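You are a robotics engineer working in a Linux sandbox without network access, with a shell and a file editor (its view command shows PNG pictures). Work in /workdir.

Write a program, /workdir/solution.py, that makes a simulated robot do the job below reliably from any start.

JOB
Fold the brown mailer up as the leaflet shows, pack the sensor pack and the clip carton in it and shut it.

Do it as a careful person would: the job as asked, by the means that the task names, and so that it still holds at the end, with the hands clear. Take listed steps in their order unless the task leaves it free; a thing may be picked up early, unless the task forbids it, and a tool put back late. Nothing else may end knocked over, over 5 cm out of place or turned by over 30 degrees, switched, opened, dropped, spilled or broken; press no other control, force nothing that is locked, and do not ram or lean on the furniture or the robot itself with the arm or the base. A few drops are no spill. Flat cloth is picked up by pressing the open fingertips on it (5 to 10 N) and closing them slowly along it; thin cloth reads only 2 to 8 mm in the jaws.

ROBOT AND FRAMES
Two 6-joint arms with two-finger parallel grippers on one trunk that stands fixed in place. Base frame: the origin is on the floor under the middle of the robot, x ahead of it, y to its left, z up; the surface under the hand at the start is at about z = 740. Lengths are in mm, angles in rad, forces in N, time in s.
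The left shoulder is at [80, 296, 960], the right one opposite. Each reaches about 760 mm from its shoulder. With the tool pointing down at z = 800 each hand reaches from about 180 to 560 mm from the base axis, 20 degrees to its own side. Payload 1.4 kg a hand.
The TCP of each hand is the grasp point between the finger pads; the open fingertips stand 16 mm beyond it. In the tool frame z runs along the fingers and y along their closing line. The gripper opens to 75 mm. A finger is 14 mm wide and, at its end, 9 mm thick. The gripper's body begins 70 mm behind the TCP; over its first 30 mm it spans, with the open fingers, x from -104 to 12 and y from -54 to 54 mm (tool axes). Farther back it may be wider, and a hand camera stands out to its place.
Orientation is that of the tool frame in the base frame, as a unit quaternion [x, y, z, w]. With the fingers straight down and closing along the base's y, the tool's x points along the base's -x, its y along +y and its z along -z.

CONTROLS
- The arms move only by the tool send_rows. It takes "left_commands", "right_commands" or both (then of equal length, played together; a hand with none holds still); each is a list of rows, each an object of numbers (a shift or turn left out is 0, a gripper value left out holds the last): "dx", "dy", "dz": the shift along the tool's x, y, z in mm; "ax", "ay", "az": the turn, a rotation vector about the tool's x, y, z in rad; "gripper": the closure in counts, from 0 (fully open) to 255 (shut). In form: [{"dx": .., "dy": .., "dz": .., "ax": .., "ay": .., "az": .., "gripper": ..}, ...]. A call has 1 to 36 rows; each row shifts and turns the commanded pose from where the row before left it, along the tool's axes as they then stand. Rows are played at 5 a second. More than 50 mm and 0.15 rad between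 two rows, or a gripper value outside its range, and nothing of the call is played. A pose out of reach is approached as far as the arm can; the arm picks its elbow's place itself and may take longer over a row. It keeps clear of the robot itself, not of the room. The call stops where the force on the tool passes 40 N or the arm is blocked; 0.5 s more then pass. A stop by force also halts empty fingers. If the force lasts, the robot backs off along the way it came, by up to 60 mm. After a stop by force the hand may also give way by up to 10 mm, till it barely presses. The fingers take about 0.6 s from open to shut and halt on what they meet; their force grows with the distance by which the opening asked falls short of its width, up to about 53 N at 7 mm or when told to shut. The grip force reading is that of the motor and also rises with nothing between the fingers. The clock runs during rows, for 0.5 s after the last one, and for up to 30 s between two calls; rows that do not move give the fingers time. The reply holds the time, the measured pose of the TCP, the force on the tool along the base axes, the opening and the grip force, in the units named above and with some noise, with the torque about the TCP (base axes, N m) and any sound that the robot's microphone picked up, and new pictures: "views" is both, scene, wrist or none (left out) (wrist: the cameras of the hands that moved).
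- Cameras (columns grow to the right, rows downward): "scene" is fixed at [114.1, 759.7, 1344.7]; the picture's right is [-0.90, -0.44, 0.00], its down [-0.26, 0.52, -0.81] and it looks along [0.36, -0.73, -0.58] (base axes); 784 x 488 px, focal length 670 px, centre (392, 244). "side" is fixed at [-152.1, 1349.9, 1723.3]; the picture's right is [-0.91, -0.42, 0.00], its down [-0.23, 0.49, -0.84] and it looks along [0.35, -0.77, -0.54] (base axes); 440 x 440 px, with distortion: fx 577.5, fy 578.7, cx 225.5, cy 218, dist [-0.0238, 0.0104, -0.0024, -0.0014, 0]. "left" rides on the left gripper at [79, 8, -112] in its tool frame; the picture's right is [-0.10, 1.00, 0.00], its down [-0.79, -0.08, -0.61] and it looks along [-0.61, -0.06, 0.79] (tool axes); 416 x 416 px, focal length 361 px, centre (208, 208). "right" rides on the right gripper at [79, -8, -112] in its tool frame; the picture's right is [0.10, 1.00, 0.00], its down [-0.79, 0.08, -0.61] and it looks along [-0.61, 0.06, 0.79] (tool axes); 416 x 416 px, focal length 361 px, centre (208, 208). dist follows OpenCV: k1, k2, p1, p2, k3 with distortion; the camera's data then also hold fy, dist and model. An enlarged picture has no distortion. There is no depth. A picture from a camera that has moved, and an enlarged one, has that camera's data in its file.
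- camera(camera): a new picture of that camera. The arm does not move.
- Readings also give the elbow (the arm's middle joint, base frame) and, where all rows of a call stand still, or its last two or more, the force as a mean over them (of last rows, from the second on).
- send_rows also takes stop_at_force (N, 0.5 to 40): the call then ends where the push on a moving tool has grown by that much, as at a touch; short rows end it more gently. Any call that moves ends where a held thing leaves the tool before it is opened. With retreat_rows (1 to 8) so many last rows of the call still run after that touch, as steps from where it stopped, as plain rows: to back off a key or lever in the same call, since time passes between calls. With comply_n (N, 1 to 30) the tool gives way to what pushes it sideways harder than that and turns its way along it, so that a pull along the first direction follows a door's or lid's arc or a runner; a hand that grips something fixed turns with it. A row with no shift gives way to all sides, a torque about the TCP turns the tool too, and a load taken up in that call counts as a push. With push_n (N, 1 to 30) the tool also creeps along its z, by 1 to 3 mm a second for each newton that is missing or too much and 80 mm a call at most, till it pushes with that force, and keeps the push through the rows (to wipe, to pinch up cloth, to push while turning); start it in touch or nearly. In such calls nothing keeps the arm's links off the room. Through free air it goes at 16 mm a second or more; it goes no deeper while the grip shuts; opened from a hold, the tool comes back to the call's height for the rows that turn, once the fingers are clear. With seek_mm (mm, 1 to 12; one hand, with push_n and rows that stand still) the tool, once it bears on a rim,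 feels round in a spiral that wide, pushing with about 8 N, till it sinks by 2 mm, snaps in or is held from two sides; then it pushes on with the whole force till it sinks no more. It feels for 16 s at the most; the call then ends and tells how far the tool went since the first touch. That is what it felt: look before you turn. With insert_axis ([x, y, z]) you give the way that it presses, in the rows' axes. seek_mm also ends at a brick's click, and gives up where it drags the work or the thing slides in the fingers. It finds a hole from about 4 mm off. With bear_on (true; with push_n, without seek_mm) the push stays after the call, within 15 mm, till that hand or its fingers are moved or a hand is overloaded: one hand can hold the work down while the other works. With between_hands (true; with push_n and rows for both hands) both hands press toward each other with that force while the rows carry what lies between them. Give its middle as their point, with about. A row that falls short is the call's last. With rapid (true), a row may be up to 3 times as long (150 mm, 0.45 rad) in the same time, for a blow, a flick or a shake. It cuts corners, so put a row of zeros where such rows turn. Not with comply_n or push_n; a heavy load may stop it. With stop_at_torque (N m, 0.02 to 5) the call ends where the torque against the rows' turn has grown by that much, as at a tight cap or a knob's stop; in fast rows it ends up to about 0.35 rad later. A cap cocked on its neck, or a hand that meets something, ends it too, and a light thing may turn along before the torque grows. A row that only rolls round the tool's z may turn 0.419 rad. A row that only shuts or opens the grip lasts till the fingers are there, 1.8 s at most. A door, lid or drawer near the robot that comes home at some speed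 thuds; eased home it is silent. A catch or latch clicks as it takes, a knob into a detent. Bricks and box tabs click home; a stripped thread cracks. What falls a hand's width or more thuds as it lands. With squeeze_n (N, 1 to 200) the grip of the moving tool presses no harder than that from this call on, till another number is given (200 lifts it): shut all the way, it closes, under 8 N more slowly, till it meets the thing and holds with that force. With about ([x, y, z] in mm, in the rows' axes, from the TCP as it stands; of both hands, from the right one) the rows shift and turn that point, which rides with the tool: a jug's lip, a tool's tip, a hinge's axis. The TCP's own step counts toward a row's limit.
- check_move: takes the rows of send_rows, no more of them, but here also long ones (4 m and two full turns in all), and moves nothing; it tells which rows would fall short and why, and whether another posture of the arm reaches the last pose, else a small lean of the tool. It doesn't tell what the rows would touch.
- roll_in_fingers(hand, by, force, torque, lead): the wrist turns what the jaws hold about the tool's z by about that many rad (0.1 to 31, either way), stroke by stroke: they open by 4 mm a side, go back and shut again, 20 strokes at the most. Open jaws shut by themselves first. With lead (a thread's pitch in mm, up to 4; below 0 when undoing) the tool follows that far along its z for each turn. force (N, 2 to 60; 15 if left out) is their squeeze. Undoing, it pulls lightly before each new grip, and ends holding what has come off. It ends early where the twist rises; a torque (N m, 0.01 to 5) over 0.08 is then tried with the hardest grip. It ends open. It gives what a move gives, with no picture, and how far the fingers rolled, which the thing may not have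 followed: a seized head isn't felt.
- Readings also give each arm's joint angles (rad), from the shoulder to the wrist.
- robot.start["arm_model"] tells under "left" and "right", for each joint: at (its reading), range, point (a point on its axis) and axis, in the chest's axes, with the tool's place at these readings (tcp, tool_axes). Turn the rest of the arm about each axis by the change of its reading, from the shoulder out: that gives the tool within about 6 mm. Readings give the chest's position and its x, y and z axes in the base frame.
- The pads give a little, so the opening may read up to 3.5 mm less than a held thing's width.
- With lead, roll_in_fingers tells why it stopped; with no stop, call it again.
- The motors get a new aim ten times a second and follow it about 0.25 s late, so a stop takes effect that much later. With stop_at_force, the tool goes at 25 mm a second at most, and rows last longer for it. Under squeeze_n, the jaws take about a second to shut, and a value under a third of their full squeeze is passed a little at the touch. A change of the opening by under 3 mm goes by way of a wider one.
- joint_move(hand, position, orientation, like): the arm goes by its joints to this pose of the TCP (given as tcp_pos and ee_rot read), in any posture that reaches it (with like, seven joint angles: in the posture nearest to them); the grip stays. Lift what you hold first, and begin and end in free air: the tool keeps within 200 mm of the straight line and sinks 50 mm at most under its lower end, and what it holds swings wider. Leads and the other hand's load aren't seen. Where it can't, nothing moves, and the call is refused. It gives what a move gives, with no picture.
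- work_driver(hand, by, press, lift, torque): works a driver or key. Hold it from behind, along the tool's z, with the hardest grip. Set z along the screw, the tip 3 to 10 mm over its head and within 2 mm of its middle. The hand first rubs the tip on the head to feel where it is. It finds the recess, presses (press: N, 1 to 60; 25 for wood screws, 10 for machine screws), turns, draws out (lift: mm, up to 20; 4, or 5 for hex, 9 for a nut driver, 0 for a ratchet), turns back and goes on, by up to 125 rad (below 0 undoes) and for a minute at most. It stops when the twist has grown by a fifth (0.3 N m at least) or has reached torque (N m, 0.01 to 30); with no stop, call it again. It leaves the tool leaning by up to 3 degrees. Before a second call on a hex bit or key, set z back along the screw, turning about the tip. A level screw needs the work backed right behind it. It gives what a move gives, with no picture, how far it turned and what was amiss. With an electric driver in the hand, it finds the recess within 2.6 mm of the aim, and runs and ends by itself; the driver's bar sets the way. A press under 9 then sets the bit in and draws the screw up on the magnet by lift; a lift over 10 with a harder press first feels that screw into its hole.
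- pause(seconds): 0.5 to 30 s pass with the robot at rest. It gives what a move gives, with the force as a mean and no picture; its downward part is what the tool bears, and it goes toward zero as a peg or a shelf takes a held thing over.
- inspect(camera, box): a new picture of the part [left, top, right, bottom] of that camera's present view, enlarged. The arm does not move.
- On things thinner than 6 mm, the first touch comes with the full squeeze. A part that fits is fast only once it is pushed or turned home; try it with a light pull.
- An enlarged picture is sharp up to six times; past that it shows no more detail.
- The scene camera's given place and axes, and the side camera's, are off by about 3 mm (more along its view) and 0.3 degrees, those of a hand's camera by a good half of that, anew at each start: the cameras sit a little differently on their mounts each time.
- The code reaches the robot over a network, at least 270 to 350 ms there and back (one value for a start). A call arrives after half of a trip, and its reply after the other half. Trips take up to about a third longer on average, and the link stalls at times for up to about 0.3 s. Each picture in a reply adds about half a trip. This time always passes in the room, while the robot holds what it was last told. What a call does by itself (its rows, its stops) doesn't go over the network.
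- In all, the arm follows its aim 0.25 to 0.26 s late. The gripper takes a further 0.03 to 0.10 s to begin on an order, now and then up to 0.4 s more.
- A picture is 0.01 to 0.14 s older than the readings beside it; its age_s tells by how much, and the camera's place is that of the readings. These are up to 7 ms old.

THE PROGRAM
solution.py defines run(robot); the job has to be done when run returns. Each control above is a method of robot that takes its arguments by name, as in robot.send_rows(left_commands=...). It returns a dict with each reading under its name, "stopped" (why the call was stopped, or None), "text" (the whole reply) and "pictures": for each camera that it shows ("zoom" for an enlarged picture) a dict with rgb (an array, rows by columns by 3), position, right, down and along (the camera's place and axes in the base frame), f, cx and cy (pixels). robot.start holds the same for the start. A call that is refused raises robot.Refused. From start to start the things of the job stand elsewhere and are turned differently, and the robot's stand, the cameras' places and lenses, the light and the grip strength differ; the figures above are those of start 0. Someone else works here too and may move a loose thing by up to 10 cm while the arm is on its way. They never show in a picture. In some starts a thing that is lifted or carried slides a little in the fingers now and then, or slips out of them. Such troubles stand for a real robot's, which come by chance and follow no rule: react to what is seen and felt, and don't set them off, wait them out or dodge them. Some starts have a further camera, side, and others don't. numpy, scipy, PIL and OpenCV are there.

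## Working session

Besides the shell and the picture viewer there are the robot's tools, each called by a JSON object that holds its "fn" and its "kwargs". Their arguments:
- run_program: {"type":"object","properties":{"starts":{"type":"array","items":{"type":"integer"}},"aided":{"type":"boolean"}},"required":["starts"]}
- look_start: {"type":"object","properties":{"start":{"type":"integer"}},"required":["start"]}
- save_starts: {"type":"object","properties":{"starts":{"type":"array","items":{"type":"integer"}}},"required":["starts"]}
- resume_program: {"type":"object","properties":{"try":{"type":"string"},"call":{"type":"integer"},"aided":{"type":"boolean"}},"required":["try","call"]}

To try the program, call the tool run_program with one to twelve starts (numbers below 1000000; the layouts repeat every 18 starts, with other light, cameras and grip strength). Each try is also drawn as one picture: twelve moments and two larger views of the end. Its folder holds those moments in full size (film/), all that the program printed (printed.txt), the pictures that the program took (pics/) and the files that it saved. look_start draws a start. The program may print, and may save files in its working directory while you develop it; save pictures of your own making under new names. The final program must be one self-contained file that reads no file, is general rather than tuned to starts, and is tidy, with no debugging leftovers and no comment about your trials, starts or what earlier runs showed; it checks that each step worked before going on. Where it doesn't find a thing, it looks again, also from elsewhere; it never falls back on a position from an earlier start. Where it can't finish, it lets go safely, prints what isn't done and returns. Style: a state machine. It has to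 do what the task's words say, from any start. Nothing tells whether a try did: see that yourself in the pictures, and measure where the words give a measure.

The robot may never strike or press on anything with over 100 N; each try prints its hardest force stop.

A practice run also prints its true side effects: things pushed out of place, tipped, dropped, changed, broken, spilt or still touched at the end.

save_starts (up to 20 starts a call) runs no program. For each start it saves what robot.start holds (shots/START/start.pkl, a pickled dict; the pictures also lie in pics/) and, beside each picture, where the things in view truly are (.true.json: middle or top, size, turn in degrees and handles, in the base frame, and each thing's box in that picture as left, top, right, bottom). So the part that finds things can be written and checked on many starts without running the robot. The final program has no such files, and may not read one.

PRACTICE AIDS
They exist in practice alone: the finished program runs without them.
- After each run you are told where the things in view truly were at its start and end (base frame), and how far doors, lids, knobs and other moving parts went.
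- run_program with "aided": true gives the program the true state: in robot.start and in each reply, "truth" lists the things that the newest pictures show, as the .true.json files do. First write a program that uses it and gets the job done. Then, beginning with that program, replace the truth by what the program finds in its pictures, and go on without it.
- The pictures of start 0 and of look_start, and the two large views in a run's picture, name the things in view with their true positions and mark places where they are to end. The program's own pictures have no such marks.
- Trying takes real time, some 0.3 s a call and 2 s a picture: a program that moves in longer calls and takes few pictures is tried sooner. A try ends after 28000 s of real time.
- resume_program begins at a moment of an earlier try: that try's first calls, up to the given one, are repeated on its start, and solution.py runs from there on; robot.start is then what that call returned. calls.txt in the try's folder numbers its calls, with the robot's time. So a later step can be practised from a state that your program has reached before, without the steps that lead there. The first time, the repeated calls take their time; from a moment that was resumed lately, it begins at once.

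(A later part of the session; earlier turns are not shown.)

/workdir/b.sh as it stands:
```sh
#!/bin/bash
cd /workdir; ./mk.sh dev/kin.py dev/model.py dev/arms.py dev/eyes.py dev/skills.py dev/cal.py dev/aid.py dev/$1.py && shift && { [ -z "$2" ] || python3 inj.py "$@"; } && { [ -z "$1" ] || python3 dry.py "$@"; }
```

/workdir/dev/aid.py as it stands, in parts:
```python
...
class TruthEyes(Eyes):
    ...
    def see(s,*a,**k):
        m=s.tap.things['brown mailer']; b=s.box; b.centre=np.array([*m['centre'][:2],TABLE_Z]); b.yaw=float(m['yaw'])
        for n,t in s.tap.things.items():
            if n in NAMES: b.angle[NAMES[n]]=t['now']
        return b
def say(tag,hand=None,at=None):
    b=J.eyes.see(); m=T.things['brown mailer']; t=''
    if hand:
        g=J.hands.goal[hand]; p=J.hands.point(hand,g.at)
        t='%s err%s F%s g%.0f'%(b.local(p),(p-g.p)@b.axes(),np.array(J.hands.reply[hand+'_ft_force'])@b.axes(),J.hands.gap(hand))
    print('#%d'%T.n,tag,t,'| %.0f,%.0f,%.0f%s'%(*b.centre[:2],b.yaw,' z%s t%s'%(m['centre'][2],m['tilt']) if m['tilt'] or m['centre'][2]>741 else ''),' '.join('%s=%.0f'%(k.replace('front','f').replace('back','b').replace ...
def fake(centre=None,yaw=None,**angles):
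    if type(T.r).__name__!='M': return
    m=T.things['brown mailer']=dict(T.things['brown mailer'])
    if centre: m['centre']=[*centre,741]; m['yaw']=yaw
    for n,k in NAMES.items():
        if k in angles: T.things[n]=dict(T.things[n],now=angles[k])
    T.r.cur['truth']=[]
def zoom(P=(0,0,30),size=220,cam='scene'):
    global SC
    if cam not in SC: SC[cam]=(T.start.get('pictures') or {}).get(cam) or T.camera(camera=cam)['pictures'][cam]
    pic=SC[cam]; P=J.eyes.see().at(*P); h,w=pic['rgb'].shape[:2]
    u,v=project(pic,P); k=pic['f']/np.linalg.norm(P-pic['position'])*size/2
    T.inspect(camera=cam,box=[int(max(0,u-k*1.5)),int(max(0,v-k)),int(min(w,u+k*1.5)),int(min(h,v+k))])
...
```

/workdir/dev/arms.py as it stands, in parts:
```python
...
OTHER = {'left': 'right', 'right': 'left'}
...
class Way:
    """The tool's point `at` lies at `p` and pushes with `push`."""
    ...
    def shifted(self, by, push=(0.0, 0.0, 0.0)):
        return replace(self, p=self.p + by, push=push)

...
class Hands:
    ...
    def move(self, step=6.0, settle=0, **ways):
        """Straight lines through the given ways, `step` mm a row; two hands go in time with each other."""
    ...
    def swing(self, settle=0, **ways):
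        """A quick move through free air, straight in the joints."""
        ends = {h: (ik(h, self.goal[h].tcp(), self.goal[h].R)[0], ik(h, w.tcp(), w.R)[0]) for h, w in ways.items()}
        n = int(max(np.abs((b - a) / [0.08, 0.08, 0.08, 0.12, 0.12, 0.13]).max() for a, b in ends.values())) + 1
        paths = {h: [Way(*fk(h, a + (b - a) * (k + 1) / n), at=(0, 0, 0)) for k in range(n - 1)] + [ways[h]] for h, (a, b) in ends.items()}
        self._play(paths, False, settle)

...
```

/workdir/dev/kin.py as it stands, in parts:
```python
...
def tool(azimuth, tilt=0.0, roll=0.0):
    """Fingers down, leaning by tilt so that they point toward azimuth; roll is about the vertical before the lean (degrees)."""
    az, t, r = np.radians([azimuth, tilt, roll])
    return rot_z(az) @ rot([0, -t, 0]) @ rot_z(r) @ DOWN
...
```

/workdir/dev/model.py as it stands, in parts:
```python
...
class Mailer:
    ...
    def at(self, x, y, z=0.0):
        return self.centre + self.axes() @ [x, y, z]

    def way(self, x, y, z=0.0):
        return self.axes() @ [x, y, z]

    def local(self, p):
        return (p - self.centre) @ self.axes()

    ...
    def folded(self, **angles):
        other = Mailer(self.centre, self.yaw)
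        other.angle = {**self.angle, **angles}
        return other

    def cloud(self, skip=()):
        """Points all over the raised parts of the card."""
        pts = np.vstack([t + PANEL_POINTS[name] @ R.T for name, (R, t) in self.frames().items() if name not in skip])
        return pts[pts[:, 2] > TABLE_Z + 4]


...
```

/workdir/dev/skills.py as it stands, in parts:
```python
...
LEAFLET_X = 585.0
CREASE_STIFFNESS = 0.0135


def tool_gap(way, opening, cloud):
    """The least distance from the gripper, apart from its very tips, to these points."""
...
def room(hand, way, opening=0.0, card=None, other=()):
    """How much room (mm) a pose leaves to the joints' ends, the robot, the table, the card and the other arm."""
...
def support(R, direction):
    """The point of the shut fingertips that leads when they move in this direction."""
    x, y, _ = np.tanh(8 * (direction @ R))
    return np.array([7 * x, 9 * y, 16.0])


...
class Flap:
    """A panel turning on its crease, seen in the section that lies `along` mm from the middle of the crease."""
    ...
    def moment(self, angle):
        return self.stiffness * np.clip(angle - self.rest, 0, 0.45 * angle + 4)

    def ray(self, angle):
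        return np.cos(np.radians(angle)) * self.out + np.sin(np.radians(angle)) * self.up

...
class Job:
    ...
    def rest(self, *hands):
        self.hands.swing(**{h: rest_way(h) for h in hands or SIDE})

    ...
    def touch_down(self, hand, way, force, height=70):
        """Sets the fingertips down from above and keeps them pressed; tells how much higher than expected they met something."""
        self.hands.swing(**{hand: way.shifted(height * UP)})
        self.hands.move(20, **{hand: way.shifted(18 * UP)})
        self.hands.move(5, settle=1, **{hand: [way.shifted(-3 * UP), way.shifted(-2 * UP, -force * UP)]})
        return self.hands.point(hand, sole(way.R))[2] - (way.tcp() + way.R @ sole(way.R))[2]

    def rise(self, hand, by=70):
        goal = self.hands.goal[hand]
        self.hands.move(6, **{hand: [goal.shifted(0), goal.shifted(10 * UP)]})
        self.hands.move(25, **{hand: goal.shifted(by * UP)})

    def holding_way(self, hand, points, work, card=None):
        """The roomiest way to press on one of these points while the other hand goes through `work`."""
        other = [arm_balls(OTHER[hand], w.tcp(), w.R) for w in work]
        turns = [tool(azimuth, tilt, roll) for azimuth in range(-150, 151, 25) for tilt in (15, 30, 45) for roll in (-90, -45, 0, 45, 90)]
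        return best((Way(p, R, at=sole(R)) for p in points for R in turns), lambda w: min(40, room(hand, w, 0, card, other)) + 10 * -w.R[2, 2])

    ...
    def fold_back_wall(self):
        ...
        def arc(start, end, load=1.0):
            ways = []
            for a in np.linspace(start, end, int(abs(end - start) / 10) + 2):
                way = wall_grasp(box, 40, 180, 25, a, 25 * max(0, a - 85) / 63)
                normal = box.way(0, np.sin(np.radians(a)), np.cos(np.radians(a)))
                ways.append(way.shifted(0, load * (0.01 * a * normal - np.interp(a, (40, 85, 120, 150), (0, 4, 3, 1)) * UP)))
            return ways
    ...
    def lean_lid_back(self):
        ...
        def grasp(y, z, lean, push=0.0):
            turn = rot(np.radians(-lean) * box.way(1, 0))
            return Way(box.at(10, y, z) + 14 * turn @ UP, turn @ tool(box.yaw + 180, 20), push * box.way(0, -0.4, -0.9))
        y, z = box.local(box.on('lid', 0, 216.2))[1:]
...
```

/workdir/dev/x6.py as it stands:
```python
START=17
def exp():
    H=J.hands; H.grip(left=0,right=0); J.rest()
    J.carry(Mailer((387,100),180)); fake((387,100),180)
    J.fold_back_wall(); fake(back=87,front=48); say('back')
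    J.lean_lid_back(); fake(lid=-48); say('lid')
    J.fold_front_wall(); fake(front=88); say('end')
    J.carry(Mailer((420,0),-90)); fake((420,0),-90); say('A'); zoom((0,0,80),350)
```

```bash
cd /workdir && cat dev/eyes.py && cat off.py o2.py dry.py inj.py mk.sh && ls runs | tail -5
```

```text
LENS = np.array([79.0, 0.0, -112.0])
GAZE = unit([-0.5, 0.0, 0.86])
NUDGE_SIGMA = np.r_[[1.0] * 3, [np.radians(0.2)] * 3]
ARM_SIGMA = np.r_[np.radians([0.6, 1.2, 0.8, 3, 2, 3]), 15, 6, 4, np.radians([0.5, 1.0, 0.01])]
MOUNT_SIGMA = np.r_[[2.0] * 3, [np.radians(0.2)] * 3]
STAND_SIGMA = np.r_[[4.0] * 3, [np.radians(0.35)] * 3]


def nudged(pose, by):
    c, R = pose
    return c + R @ by[:3], R @ rot(by[3:])


class View:
    """A picture, and where its camera stood."""

    def __init__(self, name, pic, hands):
        self.name, self.rgb = name, np.asarray(pic['rgb'])
        self.f, self.centre = np.array([pic['f'], pic.get('fy', pic['f'])]), np.array([pic['cx'], pic['cy']])
        if pic.get('dist') is not None:
            K = np.array([[self.f[0], 0, self.centre[0]], [0, self.f[1], self.centre[1]], [0, 0, 1]])
            self.rgb = cv2.undistort(self.rgb, K, np.array(pic['dist'], float))
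        self.warmth = warmth(self.rgb)
        self.given = self.pose = cam_pose(pic)
        self.nudge = np.zeros(6)
        if name in SIDE:
            p, R = hands.reading(name)
            self.q, self.given = hands.joints(name), (R.T @ (self.given[0] - p), R.T @ self.given[1])

    def place(self, offsets, mounts):
        c, R = nudged(self.given, mounts[self.name] + self.nudge)
        if self.name in SIDE:
            p, T = true_fk(self.name, self.q, offsets[self.name])
            c, R = p + T @ c, T @ R
        self.pose = c, R

    def project(self, P):
        d = (P - self.pose[0]) @ self.pose[1]
        return self.centre + self.f * d[..., :2] / np.maximum(d[..., 2:], 1.0)

    def slope(self, P, n):
        """How far the picture of P moves along n, for each mm that P moves."""
        d = (P - self.pose[0]) @ self.pose[1]
        g = n * self.f / d[:, 2:]
        return np.c_[g, -(g * d[:, :2]).sum(1) / d[:, 2]] @ self.pose[1].T


def find_edges(warm, uv, normal, reach):
    """Along each normal, the nearest step from card to something cooler: its distance, and whether there is one."""
    t = np.arange(-reach - 3, reach + 3.01, 0.5)
    profile = sample(warm, uv[:, None] + t[None, :, None] * normal[:, None])
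    t, step = t[6:-6], profile[:, 4:-8] - profile[:, 8:-4]
    step = np.where((profile[:, :-12] > 0.12) & (profile[:, 12:] < -0.02) & np.isfinite(step), step, 0) * (1 - 0.3 * (t / reach) ** 2)
    peak = step.max(1, keepdims=True)
    weight = np.where(np.abs(t - t[step.argmax(1), None]) <= 1.5, np.maximum(step - peak / 2, 0), 0)
    return (weight * t).sum(1) / (weight.sum(1) + 1e-9), peak[:, 0] > 0.08


def screws(P, g, points, axes):
    return np.einsum('nk,njk->nj', g, np.cross(axes, P[:, None] - points))


class Eyes:
    def __init__(self, robot, hands):
        self.robot, self.hands = robot, hands
        self.mounts = {name: np.zeros(6) for name in ('left', 'right', 'scene', 'side')}
        self.fixed = [name for name in ('scene', 'side') if name in robot.start['pictures']]
        self.box = Mailer()

    def fixed_views(self):
        return [self.placed(name, self.robot.camera(camera=name)['pictures'][name]) for name in self.fixed]

    def hand_views(self, *hands):
        pictures = self.hands.picture(*hands)
        return [self.placed(h, pictures[h]) for h in hands]

    def placed(self, name, pic):
        view = View(name, pic, self.hands)
        view.place(self.hands.offset, self.mounts)
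        return view

    def search_blank(self, views, cell=6.0):
        """The pose at which the flat blank's shape best fits the card seen on the table, and how well."""
        X, Y = np.meshgrid(np.arange(60, 800, cell), np.arange(-600, 600, cell), indexing='ij')
        warm = np.array([sample(v.warmth, v.project(np.stack([X, Y, 0 * X + TABLE_Z], -1))) for v in views])
        votes = (warm > 0.12).sum(0) - (warm < -0.04).sum(0)
        seen = np.clip(votes, -1, 1).astype(np.float32)
        found = []
        for yaw in range(0, 360, 4):
            shape = np.zeros((111, 111), np.uint8)
            for *_, outline in PANELS.values():
                cv2.fillPoly(shape, [np.round(outline @ rot_z(np.radians(yaw))[:2, :2].T / cell + 55).astype(np.int32)[:, ::-1].copy()], 1)
            kernel = 2.0 * shape - cv2.dilate(shape, np.ones((13, 13), np.uint8))
            score = cv2.filter2D(seen, -1, kernel.astype(np.float32), borderType=cv2.BORDER_CONSTANT) / np.abs(kernel).sum()
            i = np.unravel_index(score.argmax(), score.shape)
            found.append((score[i], X[i], Y[i], yaw))
        score, x, y, yaw = max(found)
        return Mailer((x, y), yaw), score

    def outline(self, view, box):
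        """Points of the card's outline in a view, and the outline's normals there."""
        frames, mask = box.frames(), np.zeros(view.warmth.shape, np.uint8)
        for name, (R, t) in frames.items():
            corners = view.project(t + np.c_[PANELS[name][3], np.ones(len(PANELS[name][3]))] @ R.T)
            cv2.fillPoly(mask, [np.round(16 * (corners - 0.5)).astype(np.int32)], 1, shift=4)
        P = np.vstack([t + RIMS[name][0] @ R.T for name, (R, t) in frames.items()])
        N = np.vstack([RIMS[name][1] @ R.T for name, (R, t) in frames.items()])
        T = np.vstack([np.cross(UP, RIMS[name][1]) @ R.T for name, (R, t) in frames.items()])
        uv = view.project(P)
        n = (view.project(P + T) - uv)[:, ::-1] * [1, -1]
        n *= np.sign(((view.project(P + N) - uv) * n).sum(1, keepdims=True)) / (np.linalg.norm(n, axis=1, keepdims=True) + 1e-9)
        mask = mask.astype(np.float32)
        free = (sample(mask, uv + 3 * n) == 0) & (sample(mask, uv + 7 * n) == 0) & ((P - view.pose[0]) @ view.pose[1][:, 2] > 40)
        return P[free], uv[free], n[free], RIM_PANEL[free]

    def align(self, views, box, reaches, calibrate=False):
        """Moves the mailer's model, and with `calibrate` the arms' offsets and the cameras, till its outline fits the views."""
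        offsets = dict(self.hands.offset)
        for reach in reaches:
            blocks = {'box': (np.zeros(3), np.array([100, 100, 1.0]))}
            blocks.update({i: (v.nudge, NUDGE_SIGMA * (1 if v.name in SIDE else 0.2)) for i, v in enumerate(views)})
            if calibrate:
                blocks.update({h + ' arm': (offsets[h], ARM_SIGMA) for h in SIDE})
                blocks.update({name: (m, MOUNT_SIGMA if name in SIDE else STAND_SIGMA) for name, m in self.mounts.items()})
            ends = np.cumsum([len(value) for value, _ in blocks.values()])
            span = {key: slice(end - len(blocks[key][0]), end) for key, end in zip(blocks, ends)}
            rows, misses, tried = [], [], 0
            for i, view in enumerate(views):
                P, uv, n, _ = self.outline(view, box)
                if not len(P):
                    continue
                miss, hit = find_edges(view.warmth, uv, n, reach)
                tried += len(P)
                P, g = P[hit], view.slope(P[hit], n[hit])
                A = np.zeros((len(P), ends[-1]))
                A[:, span['box']] = np.c_[g[:, :2], screws(P, g, box.centre[None], UP[None])]
                A[:, span[i]] = -np.c_[g @ view.pose[1], screws(P, g, view.pose[0][None], view.pose[1].T)]
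                if calibrate:
                    A[:, span[view.name]] = A[:, span[i]]
                    if view.name in SIDE:
                        pts, axes, _ = chain(view.name, view.q + offsets[view.name][:6])
                        pts += offsets[view.name][6:9]
                        A[:, span[view.name + ' arm']] = -np.c_[screws(P, g, pts[:6], axes), g, screws(P, g, pts[:1], np.eye(3))]
                rows.append(A)
                misses.append(miss[hit])
            if sum(map(len, misses)) < 30:
                return 0.0
            A, miss = np.vstack(rows), np.concatenate(misses)
            value, sigma = (np.concatenate(part) for part in zip(*blocks.values()))
            x, scale = np.zeros(len(value)), max(0.6, reach / 6)
            for softness in (4, 2, 1, 1):
                w = 1 / (1 + ((A @ x - miss) / (scale * softness)) ** 2) / (1.5 * scale) ** 2
                x = np.linalg.solve((A.T * w) @ A + np.diag(sigma ** -2), (A.T * w) @ miss - value / sigma ** 2)
            box.centre = box.centre + np.r_[x[:2], 0]
            box.yaw = wrap(box.yaw + np.degrees(x[2]))
            if calibrate:
                offsets = {h: offsets[h] + x[span[h + ' arm']] for h in SIDE}
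                self.mounts = {name: m + x[span[name]] for name, m in self.mounts.items()}
            for i, view in enumerate(views):
                view.nudge = view.nudge + x[span[i]]
                view.place(offsets, self.mounts)
        if calibrate:
            for hand in SIDE:
                self.hands.recalibrate(hand, offsets[hand])
        return (np.abs(A @ x - miss) < 1).sum() / tried


def looking_at(target, R, distance):
    """The pose in which the hand's camera looks at `target` from this far."""
    return Way(target - distance * R @ GAZE, R, at=LENS)


def calibration_ways(hand, box, count=10):
    """Poses that show the blank to the hand's camera, as unlike each other as can be."""
    options = []
    for k, (azimuth, tilt, roll) in enumerate(product(range(-150, 151, 30), (5, 25, 45), range(-135, 181, 45))):
        R = tool(azimuth, tilt, roll)
        way = looking_at(box.at(0, 40), R, (230, 330)[k % 2])
        if (R @ GAZE)[2] < -0.55 and way.tcp()[2] > TABLE_Z + 85 and room(hand, way) > 35:
            options.append(way)
    q = np.array([ik(hand, w.tcp(), w.R)[0] for w in options])
    chosen = [int(np.linalg.norm(q - q.mean(0), axis=1).argmin())]
    while len(chosen) < min(count, len(options)):
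        chosen.append(int(cdist(q, q[chosen]).min(1).argmax()))
    return [options[i] for i in sorted(chosen, key=lambda i: q[i, 5])]
import sys,numpy as np
G={'__name__':'dataclasses'}
exec(''.join(open('dev/%s.py'%n).read()+'\n' for n in ('kin','model','arms','eyes','skills')),G); globals().update({k:v for k,v in G.items() if k[0]!='_'})
np.set_printoptions(precision=1,suppress=True,linewidth=200)
def pair(hand,options,path,box,points,holdcard,top=12,opening=0,upto=None,show=4):
    """path(option)->[(way,cloud)]"""
    res=[]
    for o in options:
        sc=60
        for w,c in path(o):
            sc=min(sc,room(hand,w,opening,c))
            if sc<0: break
        res.append((round(sc),o))
    res.sort(key=lambda r:-r[0])
    if points is None: 
        for r in res[:show]: print(r)
        return res
    X=OTHER[hand]; holds=[]
    for p in points:
        for az in range(-150,151,15):
            for tilt in (0,15,30,45):
                for roll in (-90,-45,0,45,90,135,-135):
                    R=tool(az,tilt,roll); w=Way(box.at(*p,2),R,at=sole(R)); s=room(X,w,0,holdcard)
                    if s>12: holds.append((s,(p,az,tilt,roll),arm_balls(X,w.tcp(),w.R)))
    out=[]
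    for sc,o in res[:top]:
        B=[arm_balls(hand,w.tcp(),w.R,opening) for w,c in path(o)[:upto]]
        B=(np.vstack([b[0] for b in B]),np.concatenate([b[1] for b in B]))
        h=max(((min(s,ball_gap(B,bb)-5),round(s),k) for s,k,bb in holds),default=(-99,0,0))
        out.append((round(min(sc,h[0])),sc,o,round(h[0]),h[2]))
    out.sort(key=lambda r:-r[0])
    for r in out[:show]: print(r)
    return out
from off import *
for c,yaw,hand in (((420,0),-90,'right'),((420,60),-90,'right'),((400,0),-135,'left'),((387,100),180,'left')):
    b=Mailer(c,yaw).folded(back=87,front=48,lid=-48); print(c,yaw,hand)
    cl=b.cloud(skip=('front','front_earL','front_earR'))
    def path(o):
        x,tilt,roll,skew=o; f=Flap(b,'front',x); R=f.turn(tilt,roll,skew)
        return [(f.face(R,a,44),cl) for a in (48,90,125,150)]
    pair(hand,product((-40,0,40),(35,45),(90,-90),(-30,-15,0,15,30)),path,b,[(x,y) for x in (-60,60) for y in (10,)],np.vstack([b.cloud(),b.folded(front=125).cloud()]),upto=3,show=2)
b=Mailer((387,100),180)
def path(o):
    x,roll,skew=o; out=[]
    for y,z,lean in ((62,163,3),(104,155,28),(90,118,34)):
        W=rot(np.radians(-lean)*b.way(1,0)); out.append((Way(b.at(x,y,z)+W@[0,0,15],W@tool(b.yaw+roll+90,skew,-90)),None))
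    return out
pair('right',product((0,30),(0,180),(-30,-20,-10,0,10,20,30)),path,b,None,None)
"""dry.py START | dry.py RUNDIR CALL : plays solution.py on a mock that keeps the truth frozen; reports reach and arm gap."""
import sys,pickle,json,glob,io,contextlib,os
import numpy as np
from scipy.spatial.transform import Rotation
np.set_printoptions(precision=0,suppress=True)
G={'__name__':'dataclasses'}; exec(open('solution.py').read(),G)
s=int(sys.argv[1].split('start')[-1]); st=pickle.load(open(f'shots/{s%18}/start.pkl','rb')); th={}
for f in glob.glob(f'shots/{s%18}/pics/*.true.json'):
    for t in json.load(open(f))['things']: th[t['name']]=t
if len(sys.argv)>2:
    for e in pickle.load(open(sys.argv[1]+'/log.pkl','rb')):
        if e.get('n',0)>int(sys.argv[2]): break
        for t in e.get('truth') or []: th[t['name']]=t
        if 'left_tcp_pos' in e: st.update(e)
st['truth']=list(th.values()); st['text']=''; st['stopped']=None
class M:
    start=st; cur=dict(st); dry=1; n=0
    def send_rows(s,**k):
        s.cur=dict(s.cur); s.cur['pictures']=st['pictures']; tr={}; s.n+=1
        for h in ('left','right'):
            p=np.array(s.cur[h+'_tcp_pos']); R=Rotation.from_quat(s.cur[h+'_ee_rot']).as_matrix(); worst=(9,); tr[h]=[(p,R)]
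            for r in k.get(h+'_commands',[]):
                p=p+R@[r.get(a,0) for a in('dx','dy','dz')]; R=R@G['rot']([r.get(a,0) for a in('ax','ay','az')])
                tr[h].append((p,R)); q,m=G['ik'](h,p,R)
                if m<worst[0]: worst=(round(m,2),p,np.degrees(q))
                C,r=G['arm_balls'](h,p,R); b=(np.hypot(np.maximum(C[:,0]-160,0),np.maximum(C[:,2]-860,0))-r).min()
                if b<10: worst=(-1,'body',round(b),p)
            if worst[0]<.03: print('!!path',s.n,h,*worst)
            s.cur[h+'_tcp_pos']=p; s.cur[h+'_ee_rot']=Rotation.from_matrix(R).as_quat()
        g=min(G['arm_gap'](tr['left'][min(i,len(tr['left'])-1)],tr['right'][min(i,len(tr['right'])-1)]) for i in range(max(map(len,tr.values()))))
        if g<10: print('!!gap',s.n,round(g),s.cur['left_tcp_pos'],s.cur['right_tcp_pos'])
        return s.cur
    def inspect(s,camera,box=None): s.n+=1; return {'pictures':{**st['pictures'],'zoom':st['pictures']['scene']},'truth':st['truth']}
    def camera(s,camera): return s.inspect(camera)
    def pause(s,**k): s.n+=1; return s.cur
b=io.StringIO()
with contextlib.redirect_stdout(b): G['run'](M())
print('\n'.join(l for l in b.getvalue().split('\n') if '!!' in l or 'SNAG' in l or l[:1]!='#')[:2000] or 'dry ok')
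import sys,pickle
e=[e for e in pickle.load(open(sys.argv[1]+'/log.pkl','rb')) if e['n']==int(sys.argv[2])][0]
open('solution.py','a').write('\nBASE=%s; STATE=%r\n'%(sys.argv[2],e['state']))
#!/bin/bash
cd /workdir; cat "$@" > solution.py; python3 -m py_compile solution.py
029_start17
030_start17
031_start17
032_start17
033_start17
```

View /workdir/start0/pics/000_scene.png

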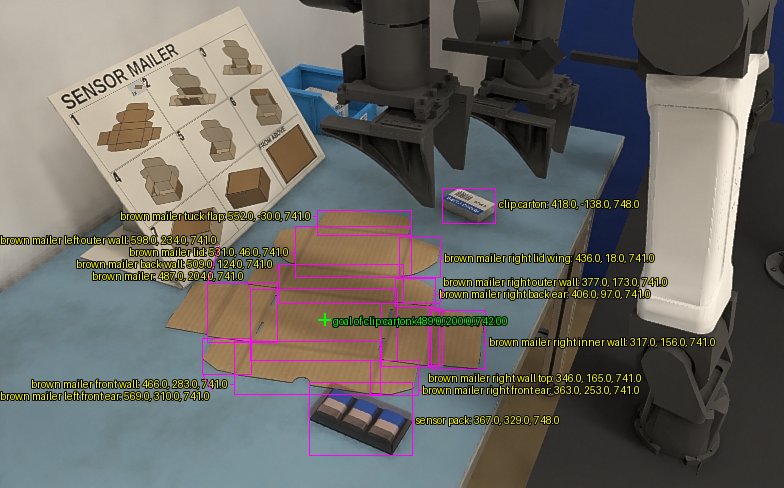

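```bash
cd /workdir && sed -i 's/way = wall_grasp(box, 40, 180, 25, a/way = wall_grasp(box, 0, 180, 35, a/; s/return Way(box.at(10, y, z) + 14 \* turn @ UP, turn @ tool(box.yaw + 180, 20)/return Way(box.at(0, y, z) + 14 * turn @ UP, turn @ tool(box.yaw + 180, 35)/' dev/skills.py && sed -i 's/387,100/387,135/g' dev/x6.py && ./b.sh x6 runs/027_start17 39
```

```text
('left', -40, 180, 0) 11.833333333333334
39.08357503972753 [ 0.2  0.7 -0.7]
67.02954468560756 36.03414083953273 [ 0.3  0.  -1. ]
('left', -40, 180, -15) 10.454211677433927
('left', -40, 0, 0) 11.833333333333334
```

{"fn": "resume_program", "kwargs": {"try": "runs/027_start17", "call": 39, "aided": true}}

```text
start 17: the program ran to its end; ended at 303 s after 73 calls; force stops 0; side effects: none; picture: runs/034_start17/film.png
truly, at the start (base frame, mm): brown mailer middle [387.0, 68.0, 741.0], turned -149.0 degrees; sensor pack middle [382.0, 270.0, 748.0], turned -12.0 degrees; brown mailer inside top [389.0, 65.0, 742.0], turned -149.0 degrees; clip carton middle [284.0, -147.0, 748.0], turned -23.0 degrees; brown mailer front wall middle [344.0, 138.0, 741.0], turned to 0.0 degrees (shut 90.0, open 0.0); brown mailer right inner wall middle [236.0, -24.0, 741.0], turned to 0.0 degrees (shut 90.0, open 0.0); brown mailer right wall top middle [262.0, -8.0, 741.0], turned to 0.0 degrees (shut 90.0, open 0.0); brown mailer right front ear middle [254.0, 82.0, 741.0], turned to -0.0 degrees (shut 90.0, open 0.0); brown mailer right back ear middle [338.0, -56.0, 741.0], turned to 0.0 degrees (shut 90.0, open 0.0); brown mailer right outer wall middle [289.0, 8.0, 741.0], turned to -0.0 degrees (shut 90.0, open 0.0); brown mailer left front ear middle [436.0, 193.0, 741.0], turned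 to -0.0 degrees (shut 90.0, open 0.0); brown mailer right lid wing middle [389.0, -125.0, 741.0], turned to 0.0 degrees (shut 90.0, open 0.0); brown mailer back wall middle [430.0, -2.0, 741.0], turned to -0.0 degrees (shut 90.0, open 0.0); brown mailer left outer wall middle [485.0, 128.0, 741.0], turned to -0.0 degrees (shut 90.0, open 0.0); brown mailer lid middle [472.0, -72.0, 741.0], turned to -0.0 degrees (shut 90.0, open 0.0); brown mailer left wall top middle [512.0, 144.0, 741.0], turned to 0.0 degrees (shut 90.0, open 0.0)
truly, at the end (base frame, mm): brown mailer middle [418.0, 1.0, 741.0], turned -90.0 degrees; sensor pack middle [310.0, 270.0, 748.0], turned -12.0 degrees; brown mailer inside top [422.0, 1.0, 742.0], turned -90.0 degrees; clip carton middle [215.0, -194.0, 748.0], turned -48.0 degrees; brown mailer left inner wall middle [418.0, 178.0, 742.0], turned to -0.0 degrees (shut 90.0, open 0.0); brown mailer right inner wall middle [418.0, -176.0, 741.0], turned to -0.0 degrees (shut 90.0, open 0.0); brown mailer left front ear middle [359.0, 108.0, 768.0], turned to -9.6 degrees (shut 90.0, open 0.0); brown mailer right front ear middle [359.0, -105.0, 768.0], turned to -9.5 degrees (shut 90.0, open 0.0); brown mailer left wall top middle [418.0, 147.0, 741.0], turned to -0.0 degrees (shut 90.0, open 0.0); brown mailer right wall top middle [418.0, -145.0, 741.0], turned to -0.0 degrees (shut 90.0, open 0.0); brown mailer left outer wall middle [418.0, 116.0, 741.0], turned to 0.4 degrees (shut 90.0, open 0.0); brown mailer right outer wall middle [418.0, -114.0, 741.0], turned to 0.1 degrees (shut 90.0, open 0.0); brown mailer left back ear middle [480.0, 108.0, 767.0], turned to -0.1 degrees (shut 90.0, open 0.0); brown mailer right back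 ear middle [480.0, -106.0, 767.0], turned to 0.5 degrees (shut 90.0, open 0.0); brown mailer left lid wing middle [537.0, 100.0, 822.0], turned to 0.8 degrees (shut 90.0, open 0.0); brown mailer right lid wing middle [537.0, -98.0, 822.0], turned to 0.7 degrees (shut 90.0, open 0.0)
truly, parts that move: brown mailer front wall turns from 90 (shut) to 0 (open) degrees: 0 at the start, -40.5 to 147.3 on the way, 86.4 at the end; brown mailer right inner wall turns from 90 (shut) to 0 (open) degrees: 0 at the start, 0 to 0 on the way, -0 at the end; brown mailer right wall top turns from 90 (shut) to 0 (open) degrees: 0 at the start, 0 to 0 on the way, -0 at the end; brown mailer right front ear turns from 90 (shut) to 0 (open) degrees: -0 at the start, -16.4 to -0 on the way, -9.5 at the end; brown mailer right back ear turns from 90 (shut) to 0 (open) degrees: 0 at the start, -5.4 to 1 on the way, 0.5 at the end; brown mailer right outer wall turns from 90 (shut) to 0 (open) degrees: -0 at the start, -0 to 1.1 on the way, 0.1 at the end; brown mailer left front ear turns from 90 (shut) to 0 (open) degrees: -0 at the start, -16.4 to -0 on the way, -9.6 at the end; brown mailer right lid wing turns from 90 (shut) to 0 (open) degrees: 0 at the start, 0 to 0.7 on the way, 0.7 at the end
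('left', -40, 180, 0) 11.833333333333334
#46 pinched [-37.3 -52.4  33. ] err[ 1.7 -0.8  2. ] F[ 0.4 -0.4  0.9] g1 | 404,34,-179 f=90 feR=-10 feL=-10
#47 carried [-38.2 -54.   33.4] err[ 0.8 -0.5  2.4] F[-0.8  1.4  1.3] g1 | 388,135,-180 f=90 feR=-10 feL=-10
39.08357503972753 [ 0.2  0.7 -0.7]
#56 pinched [  2.2 -54.6  31.6] err[ 2.2 -2.1  0.6] F[-0.6 -0.1  0.3] g1 | 388,136,-180 f=90 feR=-10 feL=-10
#60 90 [  3.2  -4.3 136.9] err[  3.2 -13.8  -1. ] F[-1.2 -2.5  3.4] g2 | 388,91,180 z794.0 t81 f=14 b=81 feR=-10 feL=-10
#65 147 [ 2.7 61.8 86.4] err[ 5.7 -3.  -0.2] F[ 1.3 -2.8  1.5] g2 | 385,0,180 z777.0 t155 f=-40 b=142 lid=12 feR=-10 beR=-4 feL=-10
#72 back  | 385,-22,-177 z743.0 t3 f=16 b=71 feR=-8 feL=-8
#76 tuck [  3.7 111.9 165.6] err[ 3.7  1.3 -2.7] F[0.3 0.2 0. ] g1 | 385,-22,-177 z743.0 t3 f=16 b=73 feR=-8 feL=-8
#77 back [  3.5 121.5 166.3] err[ 3.9  4.4 -2.3] F[-2.1 -0.8 -0.2] g1 | 384,-11,-177 z746.0 t1 f=15 b=70 tuck=-3 feR=-8 feL=-8
#78 mid [  2.5 113.5 164.3] err[ 3.  -1.5 10.2] F[ 2.6  3.3 10.4] g1 | 383,-1,-177 z743.0 t2 f=15 b=81 lid=-13 tuck=-7 feR=-8 feL=-8
#79 Z [  2.3  98.3 130.6] err[ 2.3 -1.5 -1. ] F[-1.5  1.   2.8] g1 | 383,-1,-177 f=15 b=129 lid=-84 tuck=11 feR=-8 feL=-8
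#81 up [  2.5 137.7 143.9] err[ 2.6  1.3 -0.5] F[-0.2  0.   0.6] g1 | 383,-2,-177 z743.0 t1 f=15 b=90 lid=-43 tuck=2 feR=-8 feL=-8
#85 lid  | 382,-4,-178 z743.0 t2 f=15 b=76 lid=-42 feR=-6 feL=-6
76.03857414231334 38.775044020465906 [ 0.3  0.  -1. ]
#91 125 [-33.1 -26.8  39. ] err[1.9 1.3 1.4] F[ 1.  -1.4  1.6] g0 | 382,-3,-178 f=124 b=75 lid=-44 feR=-6 feL=-6
#95 147.46335891670574 [-33.1 -28.5  17.5] err[ 1.8 -8.4 -3.4] F[ 0.4 -2.   4.9] g0 | 382,-3,-178 f=144 b=75 lid=-44 feR=-9 feL=-9
#96 149.11555519333072 [-33.7 -28.   16.8] err[ 1.2 -7.9 -4.1] F[-1.3  0.5  5.4] g0 | 382,-3,-178 f=147 b=75 lid=-44 feR=-13 feL=-13
#100 end  | 378,-29,175 f=86 b=74 lid=-44 feR=-10 feL=-10
('right', 40, 180, 0) 11.833333333333334
#105 pinched [ 45.7 -52.5  29.2] err[ 5.5  3.  -1.8] F[ 0.8 -0.6  0.4] g2 | 378,-31,175 f=90 b=73 lid=-44 feR=-10 feL=-10
#106 carried [ 44.4 -54.6  31.1] err[ 3.4 -3.1  0.1] F[-1.9  1.3 -0.4] g2 | 418,1,-90 z742.0 t1 f=89 b=72 lid=-44 feR=-10 feL=-10
#110 A  | 418,1,-90 f=86 b=72 lid=-44 feR=-10 feL=-10
```

View /workdir/runs/034_start17/film.png

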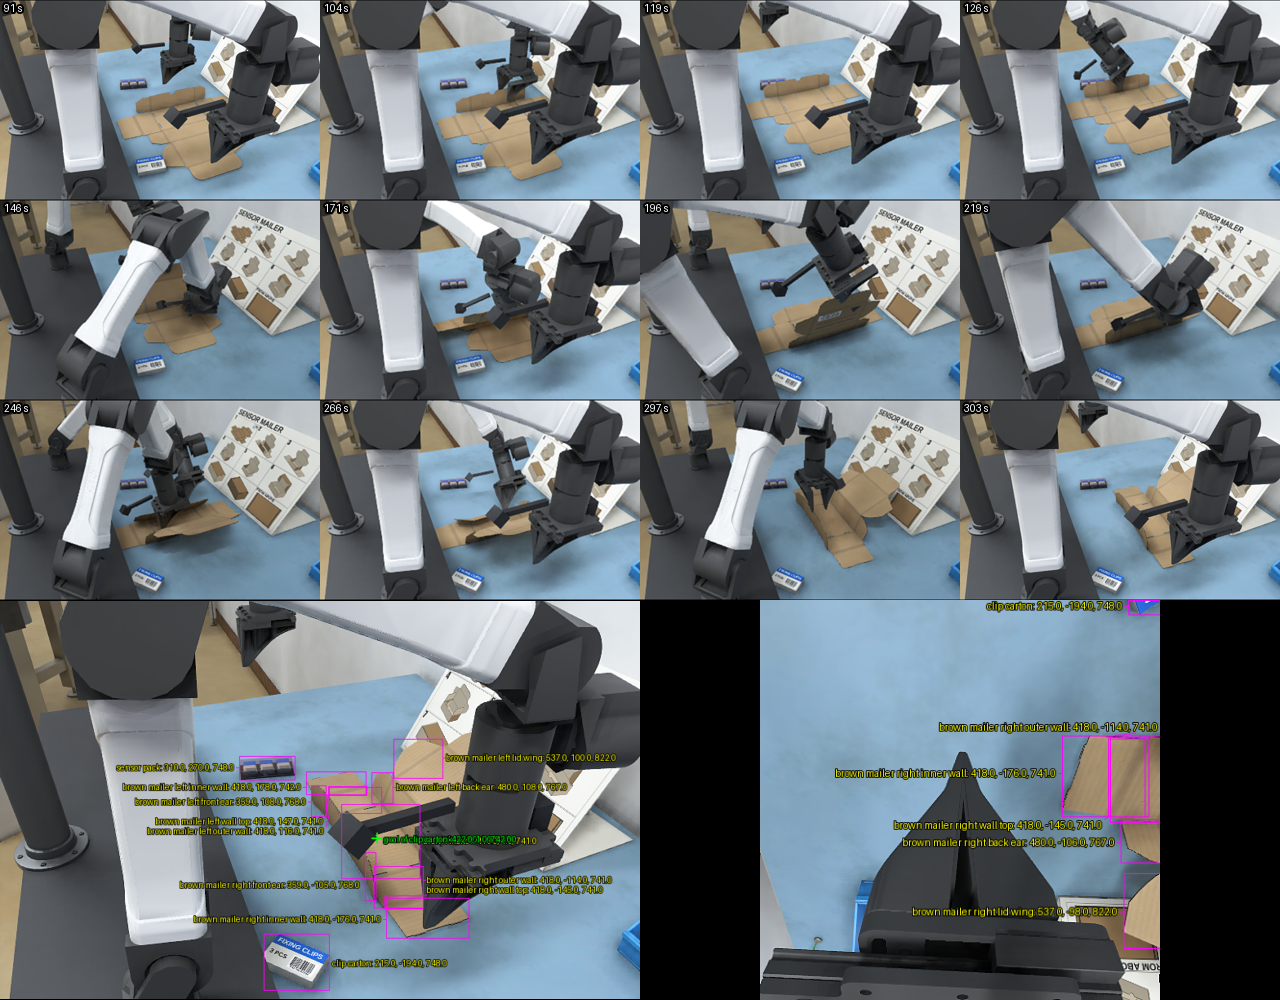

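```bash
cd /workdir && cat lg.py; python3 - <<'E'
import pickle,numpy as np
L=pickle.load(open('runs/034_start17/log.pkl','rb'))
for e in L:
    if 59<=e['n']<=73 and e['state']:
        t=e['state']['things']; m=t['brown mailer']
        print(e['n'],e['call'],e.get('time_s'),m['centre'],m['tilt'],'f',t['front wall']['now'],'b',t['back wall']['now'],'lid',t['lid']['now'],e.get('left_tcp_pos'),e.get('left_finger_gap'),e.get('left_ft_force'))
E
ls runs/034_start17/film runs/034_start17/pics
```

```text
import pickle,sys,numpy as np
np.set_printoptions(precision=1,suppress=True,linewidth=200)
L=pickle.load(open(sys.argv[1]+'/log.pkl','rb'))
for i in range(int(sys.argv[2]),int(sys.argv[3])+1):
    e=L[i]
    if 'left_tcp_pos' not in e: continue
    m=[t for t in e.get('truth',[]) if t['name']=='brown mailer']
    print(i,e['time_s'],*[np.array(e[h+k]) for h in('left','right') for k in('_tcp_pos','_ft_force')],m and (m[0]['centre'],m[0]['yaw']))
59 send_rows 138.3 [388.0, 136.0, 741.0] 0 f 89.6 b 0.1 lid 0.0 [379.0, 181.8, 795.3] 1.4 [1.0, 0.2, -0.6]
60 send_rows 145.6 [388.0, 91.0, 794.0] 81 f 14.0 b 81.3 lid 0.1 [375.4, 80.0, 900.3] 1.5 [1.2, 2.5, 3.4]
61 send_rows 147.7 [388.0, 91.0, 794.0] 81 f 13.9 b 81.4 lid 0.1 [375.3, 79.8, 900.4] 1.5 [0.1, 3.4, 4.1]
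62 send_rows 148.7 [388.0, 91.0, 794.0] 81 f 13.8 b 81.4 lid 0.1 [375.3, 79.7, 900.4] 1.5 [0.0, 3.2, 2.9]
63 send_rows 151.0 [388.0, 91.0, 794.0] 82 f 13.6 b 81.6 lid 0.1 [375.3, 79.5, 900.4] 1.5 [0.2, 1.4, 1.5]
64 send_rows 153.9 [388.0, 91.0, 794.0] 82 f 13.5 b 81.6 lid 0.1 [375.3, 79.5, 900.5] 1.5 [0.9, 1.9, 3.4]
65 send_rows 161.4 [385.0, 0.0, 777.0] 155 f -40.2 b 142.4 lid 12.4 [367.4, -85.1, 846.5] 1.5 [-1.3, 2.8, 1.5]
66 pause 170.4 [385.0, 0.0, 777.0] 155 f -40.5 b 142.9 lid 11.7 [367.5, -85.3, 846.5] 1.5 [-2.1, 2.9, 1.7]
67 send_rows 178.6 [384.0, -35.0, 791.0] 69 f 20.3 b 69.3 lid 0.3 [371.4, -29.8, 898.1] 1.4 [1.0, -1.7, -0.1]
68 send_rows 183.9 [384.0, 1.0, 742.0] 1 f 88.6 b 68.3 lid 0.3 [372.1, 40.3, 797.9] 1.4 [-0.9, 0.7, 0.7]
69 send_rows 185.3 [386.0, -24.0, 751.0] 11 f 24.9 b 69.2 lid 0.3 [371.5, 40.7, 796.0] 39.6 [-0.5, -0.1, 0.8]
70 send_rows 187.2 [385.0, -22.0, 743.0] 3 f 15.8 b 70.9 lid 0.4 [343.5, 39.4, 837.7] 39.7 [1.4, -1.0, -1.7]
71 send_rows 190.7 [385.0, -22.0, 743.0] 3 f 15.8 b 70.9 lid 0.4 [302.6, 345.6, 943.9] 39.7 [-1.4, 0.1, -1.1]
72 send_rows 192.0 [385.0, -22.0, 743.0] 3 f 15.8 b 70.9 lid 0.4 [302.9, 346.1, 944.3] 0.0 [-0.6, -0.5, -1.2]
73 send_rows 193.4 [385.0, -22.0, 743.0] 3 f 15.8 b 70.9 lid 0.4 [302.9, 346.1, 944.3] 0.0 [1.4, -0.2, -0.4]
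runs/034_start17/film:
00_91s.png
01_104s.png
02_119s.png
03_126s.png
04_146s.png
05_171s.png
06_196s.png
07_219s.png
08_246s.png
09_266s.png
10_297s.png
11_303s.png

runs/034_start17/pics:
146_scene.json
146_scene.png
147_zoom.json
147_zoom.png
```

```bash
cd /workdir && python3 - <<'E'
import re
s=open('dev/aid.py').read()
s=s.replace("m=s.tap.things['brown mailer']; b=s.box;","m=s.tap.things['brown mailer']; b=s.box=s.box.folded();")
open('dev/aid.py','w').write(s)
s=open('dev/skills.py').read()
s+='''
    def fold_ears(self, side):
        """Folds both ears of one side so far round that they spring back to the side's crease."""
        hands, box, hand, s = self.hands, self.eyes.see(), HAND_AT[side], SIGN[side]
        R = tool(box.yaw + 90 + 90 * s, 46)
        def sweep(ear, marks):
            normals = [ear.ray(a + 90) for a, _, _ in marks]
            return [Way(ear.hinge + r * ear.ray(a) - (1 + off) * n, R, (off == 0) * ear.moment(a) / r * n, support(R, n)) for (a, r, off), n in zip(marks, normals)]
        ears = Flap(box, 'back_ear' + side, -10), Flap(box, 'front_ear' + side, 10)
        paths = [sweep(e, [(e.rest, 42, 9)] + [(a, np.interp(a, (0, 80), (42, 31)), 0) for a in np.linspace(e.rest, 158, 12)]) for e in ears]
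        hold, score = self.holding_way(OTHER[hand], [box.at(-s * x, 0, 2) for x in (10, 30, 50)], [p[i] for p in paths for i in (0, 6, -1)], box.cloud())
        print(score, box.local(hold.p), hold.R[:, 2], [min(room(hand, w, 0, box.cloud(skip=e.name)) for w in p) for e, p in zip(ears, paths)])
        self.touch_down(OTHER[hand], hold, 8)
        for ear, path in zip(ears, paths):
            hands.swing(**{hand: path[0].shifted(box.way(35 * s, 0, 70))})
            hands.move(15, **{hand: [path[0].shifted(box.way(35 * s, 0, 0)), path[0]]})
            hands.move(6, settle=1, **{hand: path[1:7]})
            say('half', hand)
            hands.move(6, settle=1, **{hand: path[7:]})
            say('ear', hand)
            hands.move(8, **{hand: sweep(ear, [(a, 31, 0.1) for a in (140, 120, 100, 80)] + [(70, 31, 8)])})
            hands.move(20, **{hand: hands.goal[hand].shifted(box.way(35 * s, 0, 70))})
            say('off', hand)
        self.rise(OTHER[hand], 90)
        self.rest()
'''
s=s.replace("CREASE_STIFFNESS = 0.0135\n","CREASE_STIFFNESS = 0.0135\nSIGN = {'R': 1.0, 'L': -1.0}\nHAND_AT = {'R': 'right', 'L': 'left'}\n")
open('dev/skills.py','w').write(s)
E
cat > dev/x8.py <<'E'
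START=17
def exp():
    J.fold_ears('R'); fake(front_earR=88,back_earR=88)
    J.fold_ears('L'); fake(front_earL=88,back_earL=88); say('end'); zoom((0,0,40),300)
E
./b.sh x8 runs/034_start17 110
```

```text
48.66025403784439 [-30.   0.   2.] [ 0.3 -0.4 -0.9] [np.float64(19.57427742744805), np.float64(59.00401822137155)]
37.679102701002016 [30. -0.  2.] [ 0.2  0.2 -1. ] [np.float64(18.519827522493287), np.float64(59.000656552470446)]
```

{"fn": "resume_program", "kwargs": {"try": "runs/034_start17", "call": 110, "aided": true}}

```text
start 17: the program ran to its end; ended at 311 s after 4 calls; force stops 0; side effects: sb box front is still touched; sb box right dust is still touched; picture: runs/035_start17/film.png
truly, at the start (base frame, mm): brown mailer middle [387.0, 68.0, 741.0], turned -149.0 degrees; sensor pack middle [382.0, 270.0, 748.0], turned -12.0 degrees; brown mailer inside top [389.0, 65.0, 742.0], turned -149.0 degrees; clip carton middle [284.0, -147.0, 748.0], turned -23.0 degrees; brown mailer front wall middle [344.0, 138.0, 741.0], turned to 0.0 degrees (shut 90.0, open 0.0); brown mailer right inner wall middle [236.0, -24.0, 741.0], turned to 0.0 degrees (shut 90.0, open 0.0); brown mailer right wall top middle [262.0, -8.0, 741.0], turned to 0.0 degrees (shut 90.0, open 0.0); brown mailer right front ear middle [254.0, 82.0, 741.0], turned to -0.0 degrees (shut 90.0, open 0.0); brown mailer right back ear middle [338.0, -56.0, 741.0], turned to 0.0 degrees (shut 90.0, open 0.0); brown mailer right outer wall middle [289.0, 8.0, 741.0], turned to -0.0 degrees (shut 90.0, open 0.0); brown mailer left front ear middle [436.0, 193.0, 741.0], turned to -0.0 degrees (shut 90.0, open 0.0); brown mailer right lid wing middle [389.0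, -125.0, 741.0], turned to 0.0 degrees (shut 90.0, open 0.0); brown mailer back wall middle [430.0, -2.0, 741.0], turned to -0.0 degrees (shut 90.0, open 0.0); brown mailer left outer wall middle [485.0, 128.0, 741.0], turned to -0.0 degrees (shut 90.0, open 0.0); brown mailer lid middle [472.0, -72.0, 741.0], turned to -0.0 degrees (shut 90.0, open 0.0); brown mailer left wall top middle [512.0, 144.0, 741.0], turned to 0.0 degrees (shut 90.0, open 0.0)
truly, at the end (base frame, mm): brown mailer middle [362.0, -56.0, 742.0], turned 147.0 degrees; sensor pack middle [310.0, 270.0, 748.0], turned -12.0 degrees; brown mailer inside top [359.0, -59.0, 743.0], turned 147.0 degrees; clip carton middle [200.0, -234.0, 748.0], turned -59.0 degrees; brown mailer front wall middle [399.0, 1.0, 767.0], turned to 57.8 degrees (shut 90.0, open 0.0); brown mailer right lid wing middle [197.0, -125.0, 800.0], turned to 0.3 degrees (shut 90.0, open 0.0); brown mailer right back ear middle [230.0, -61.0, 756.0], turned to 1.1 degrees (shut 90.0, open 0.0); brown mailer left front ear middle [490.0, -55.0, 764.0], turned to -10.2 degrees (shut 90.0, open 0.0); brown mailer right outer wall middle [266.0, 8.0, 742.0], turned to 0.4 degrees (shut 90.0, open 0.0); brown mailer lid middle [281.0, -179.0, 799.0], turned to -0.9 degrees (shut 90.0, open 0.0); brown mailer back wall middle [319.0, -121.0, 757.0], turned to 33.1 degrees (shut 90.0, open 0.0); brown mailer right wall top middle [240.0, 25.0, 742.0], turned to -0.1 degrees (shut 90.0, open 0.0); brown mailer left outer wall middle [458.0, -119.0, 742.0], turned to 0.4 degrees (shut 90.0, open 0.0); brown mailer right inner wall middle [214.0, 42.0, 742.0], turned to -0.0 degrees (shut 90.0, open 0.0); brown mailer right front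 ear middle [312.0, 62.0, 764.0], turned to -9.9 degrees (shut 90.0, open 0.0); brown mailer left wall top middle [484.0, -136.0, 742.0], turned to -0.0 degrees (shut 90.0, open 0.0)
truly, parts that move: brown mailer front wall turns from 90 (shut) to 0 (open) degrees: 0 at the start, 0 to 89.8 on the way, 57.8 at the end; brown mailer right inner wall turns from 90 (shut) to 0 (open) degrees: 0 at the start, 0 to 0 on the way, -0 at the end; brown mailer right wall top turns from 90 (shut) to 0 (open) degrees: 0 at the start, -0.1 to 0 on the way, -0.1 at the end; brown mailer right front ear turns from 90 (shut) to 0 (open) degrees: -0 at the start, -10.5 to -0 on the way, -9.9 at the end; brown mailer right back ear turns from 90 (shut) to 0 (open) degrees: 0 at the start, 0 to 1.4 on the way, 1.1 at the end; brown mailer right outer wall turns from 90 (shut) to 0 (open) degrees: -0 at the start, -0 to 0.9 on the way, 0.4 at the end; brown mailer left front ear turns from 90 (shut) to 0 (open) degrees: -0 at the start, -10.5 to -0 on the way, -10.2 at the end; brown mailer right lid wing turns from 90 (shut) to 0 (open) degrees: 0 at the start, 0 to 1 on the way, 0.3 at the end
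37.58749184523083 [-50.  -0.   2.] [-0.1 -0.7 -0.7] [np.float64(-19.0), np.float64(-19.0)]
  >> right hand out of reach, approached as far as the arm can: row 18 (row 18: the arm would meet the robot's body; short by 8.0 mm and 0.035 rad)
#114 SNAG the arm was stopped: a pose was out of reach  | 362,-56,147 z742.0 t1 f=58 b=33 feR=-10 feL=-10
```

```bash
cd /workdir && cut -c1-150 runs/034_start17/calls.txt | sed -n '1,6p;36,46p;105,115p'; echo; cut -c1-150 runs/035_start17/calls.txt | sed -n '36,46p;105,125p'; cut -c1-150 runs/027_start17/calls.txt | sed -n '1,6p;36,42p'
```

```text
1 1.3 s send_rows
2 4.8 s send_rows
3 9.2 s send_rows
4 10.6 s send_rows
5 13.6 s send_rows
6 16.1 s send_rows
36 88.5 s send_rows
37 89.9 s send_rows
38 91.1 s send_rows
39 93.2 s send_rows
40 94.2 s send_rows
41 95.3 s send_rows
42 97.4 s send_rows
43 100.6 s send_rows
44 102.5 s send_rows
45 103.8 s send_rows
46 107.9 s send_rows
105 287.9 s send_rows
106 293.7 s send_rows
107 294.9 s send_rows
108 296.8 s send_rows
109 300.1 s send_rows
110 301.3 s send_rows
111 301.6 s camera
112 302.2 s inspect

36 88.5 s send_rows
37 89.9 s send_rows
38 91.1 s send_rows
39 93.2 s send_rows
40 94.2 s send_rows
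41 95.3 s send_rows
42 97.4 s send_rows
43 100.4 s send_rows
44 102.2 s send_rows
45 103.5 s send_rows
46 107.4 s send_rows
105 283.1 s send_rows
106 288.9 s send_rows
107 290.1 s send_rows
108 292.0 s send_rows
109 295.2 s send_rows
110 296.4 s send_rows
111 302.2 s send_rows
112 303.6 s send_rows
113 306.6 s send_rows
114 311.1 s send_rows
1 1.3 s send_rows
2 4.8 s send_rows
3 9.2 s send_rows
4 10.6 s send_rows
5 13.6 s send_rows
6 16.1 s send_rows
36 88.5 s send_rows
37 89.9 s send_rows
38 91.1 s send_rows
39 93.9 s send_rows
40 101.0 s send_rows
41 102.5 s send_rows
42 104.0 s send_rows
```

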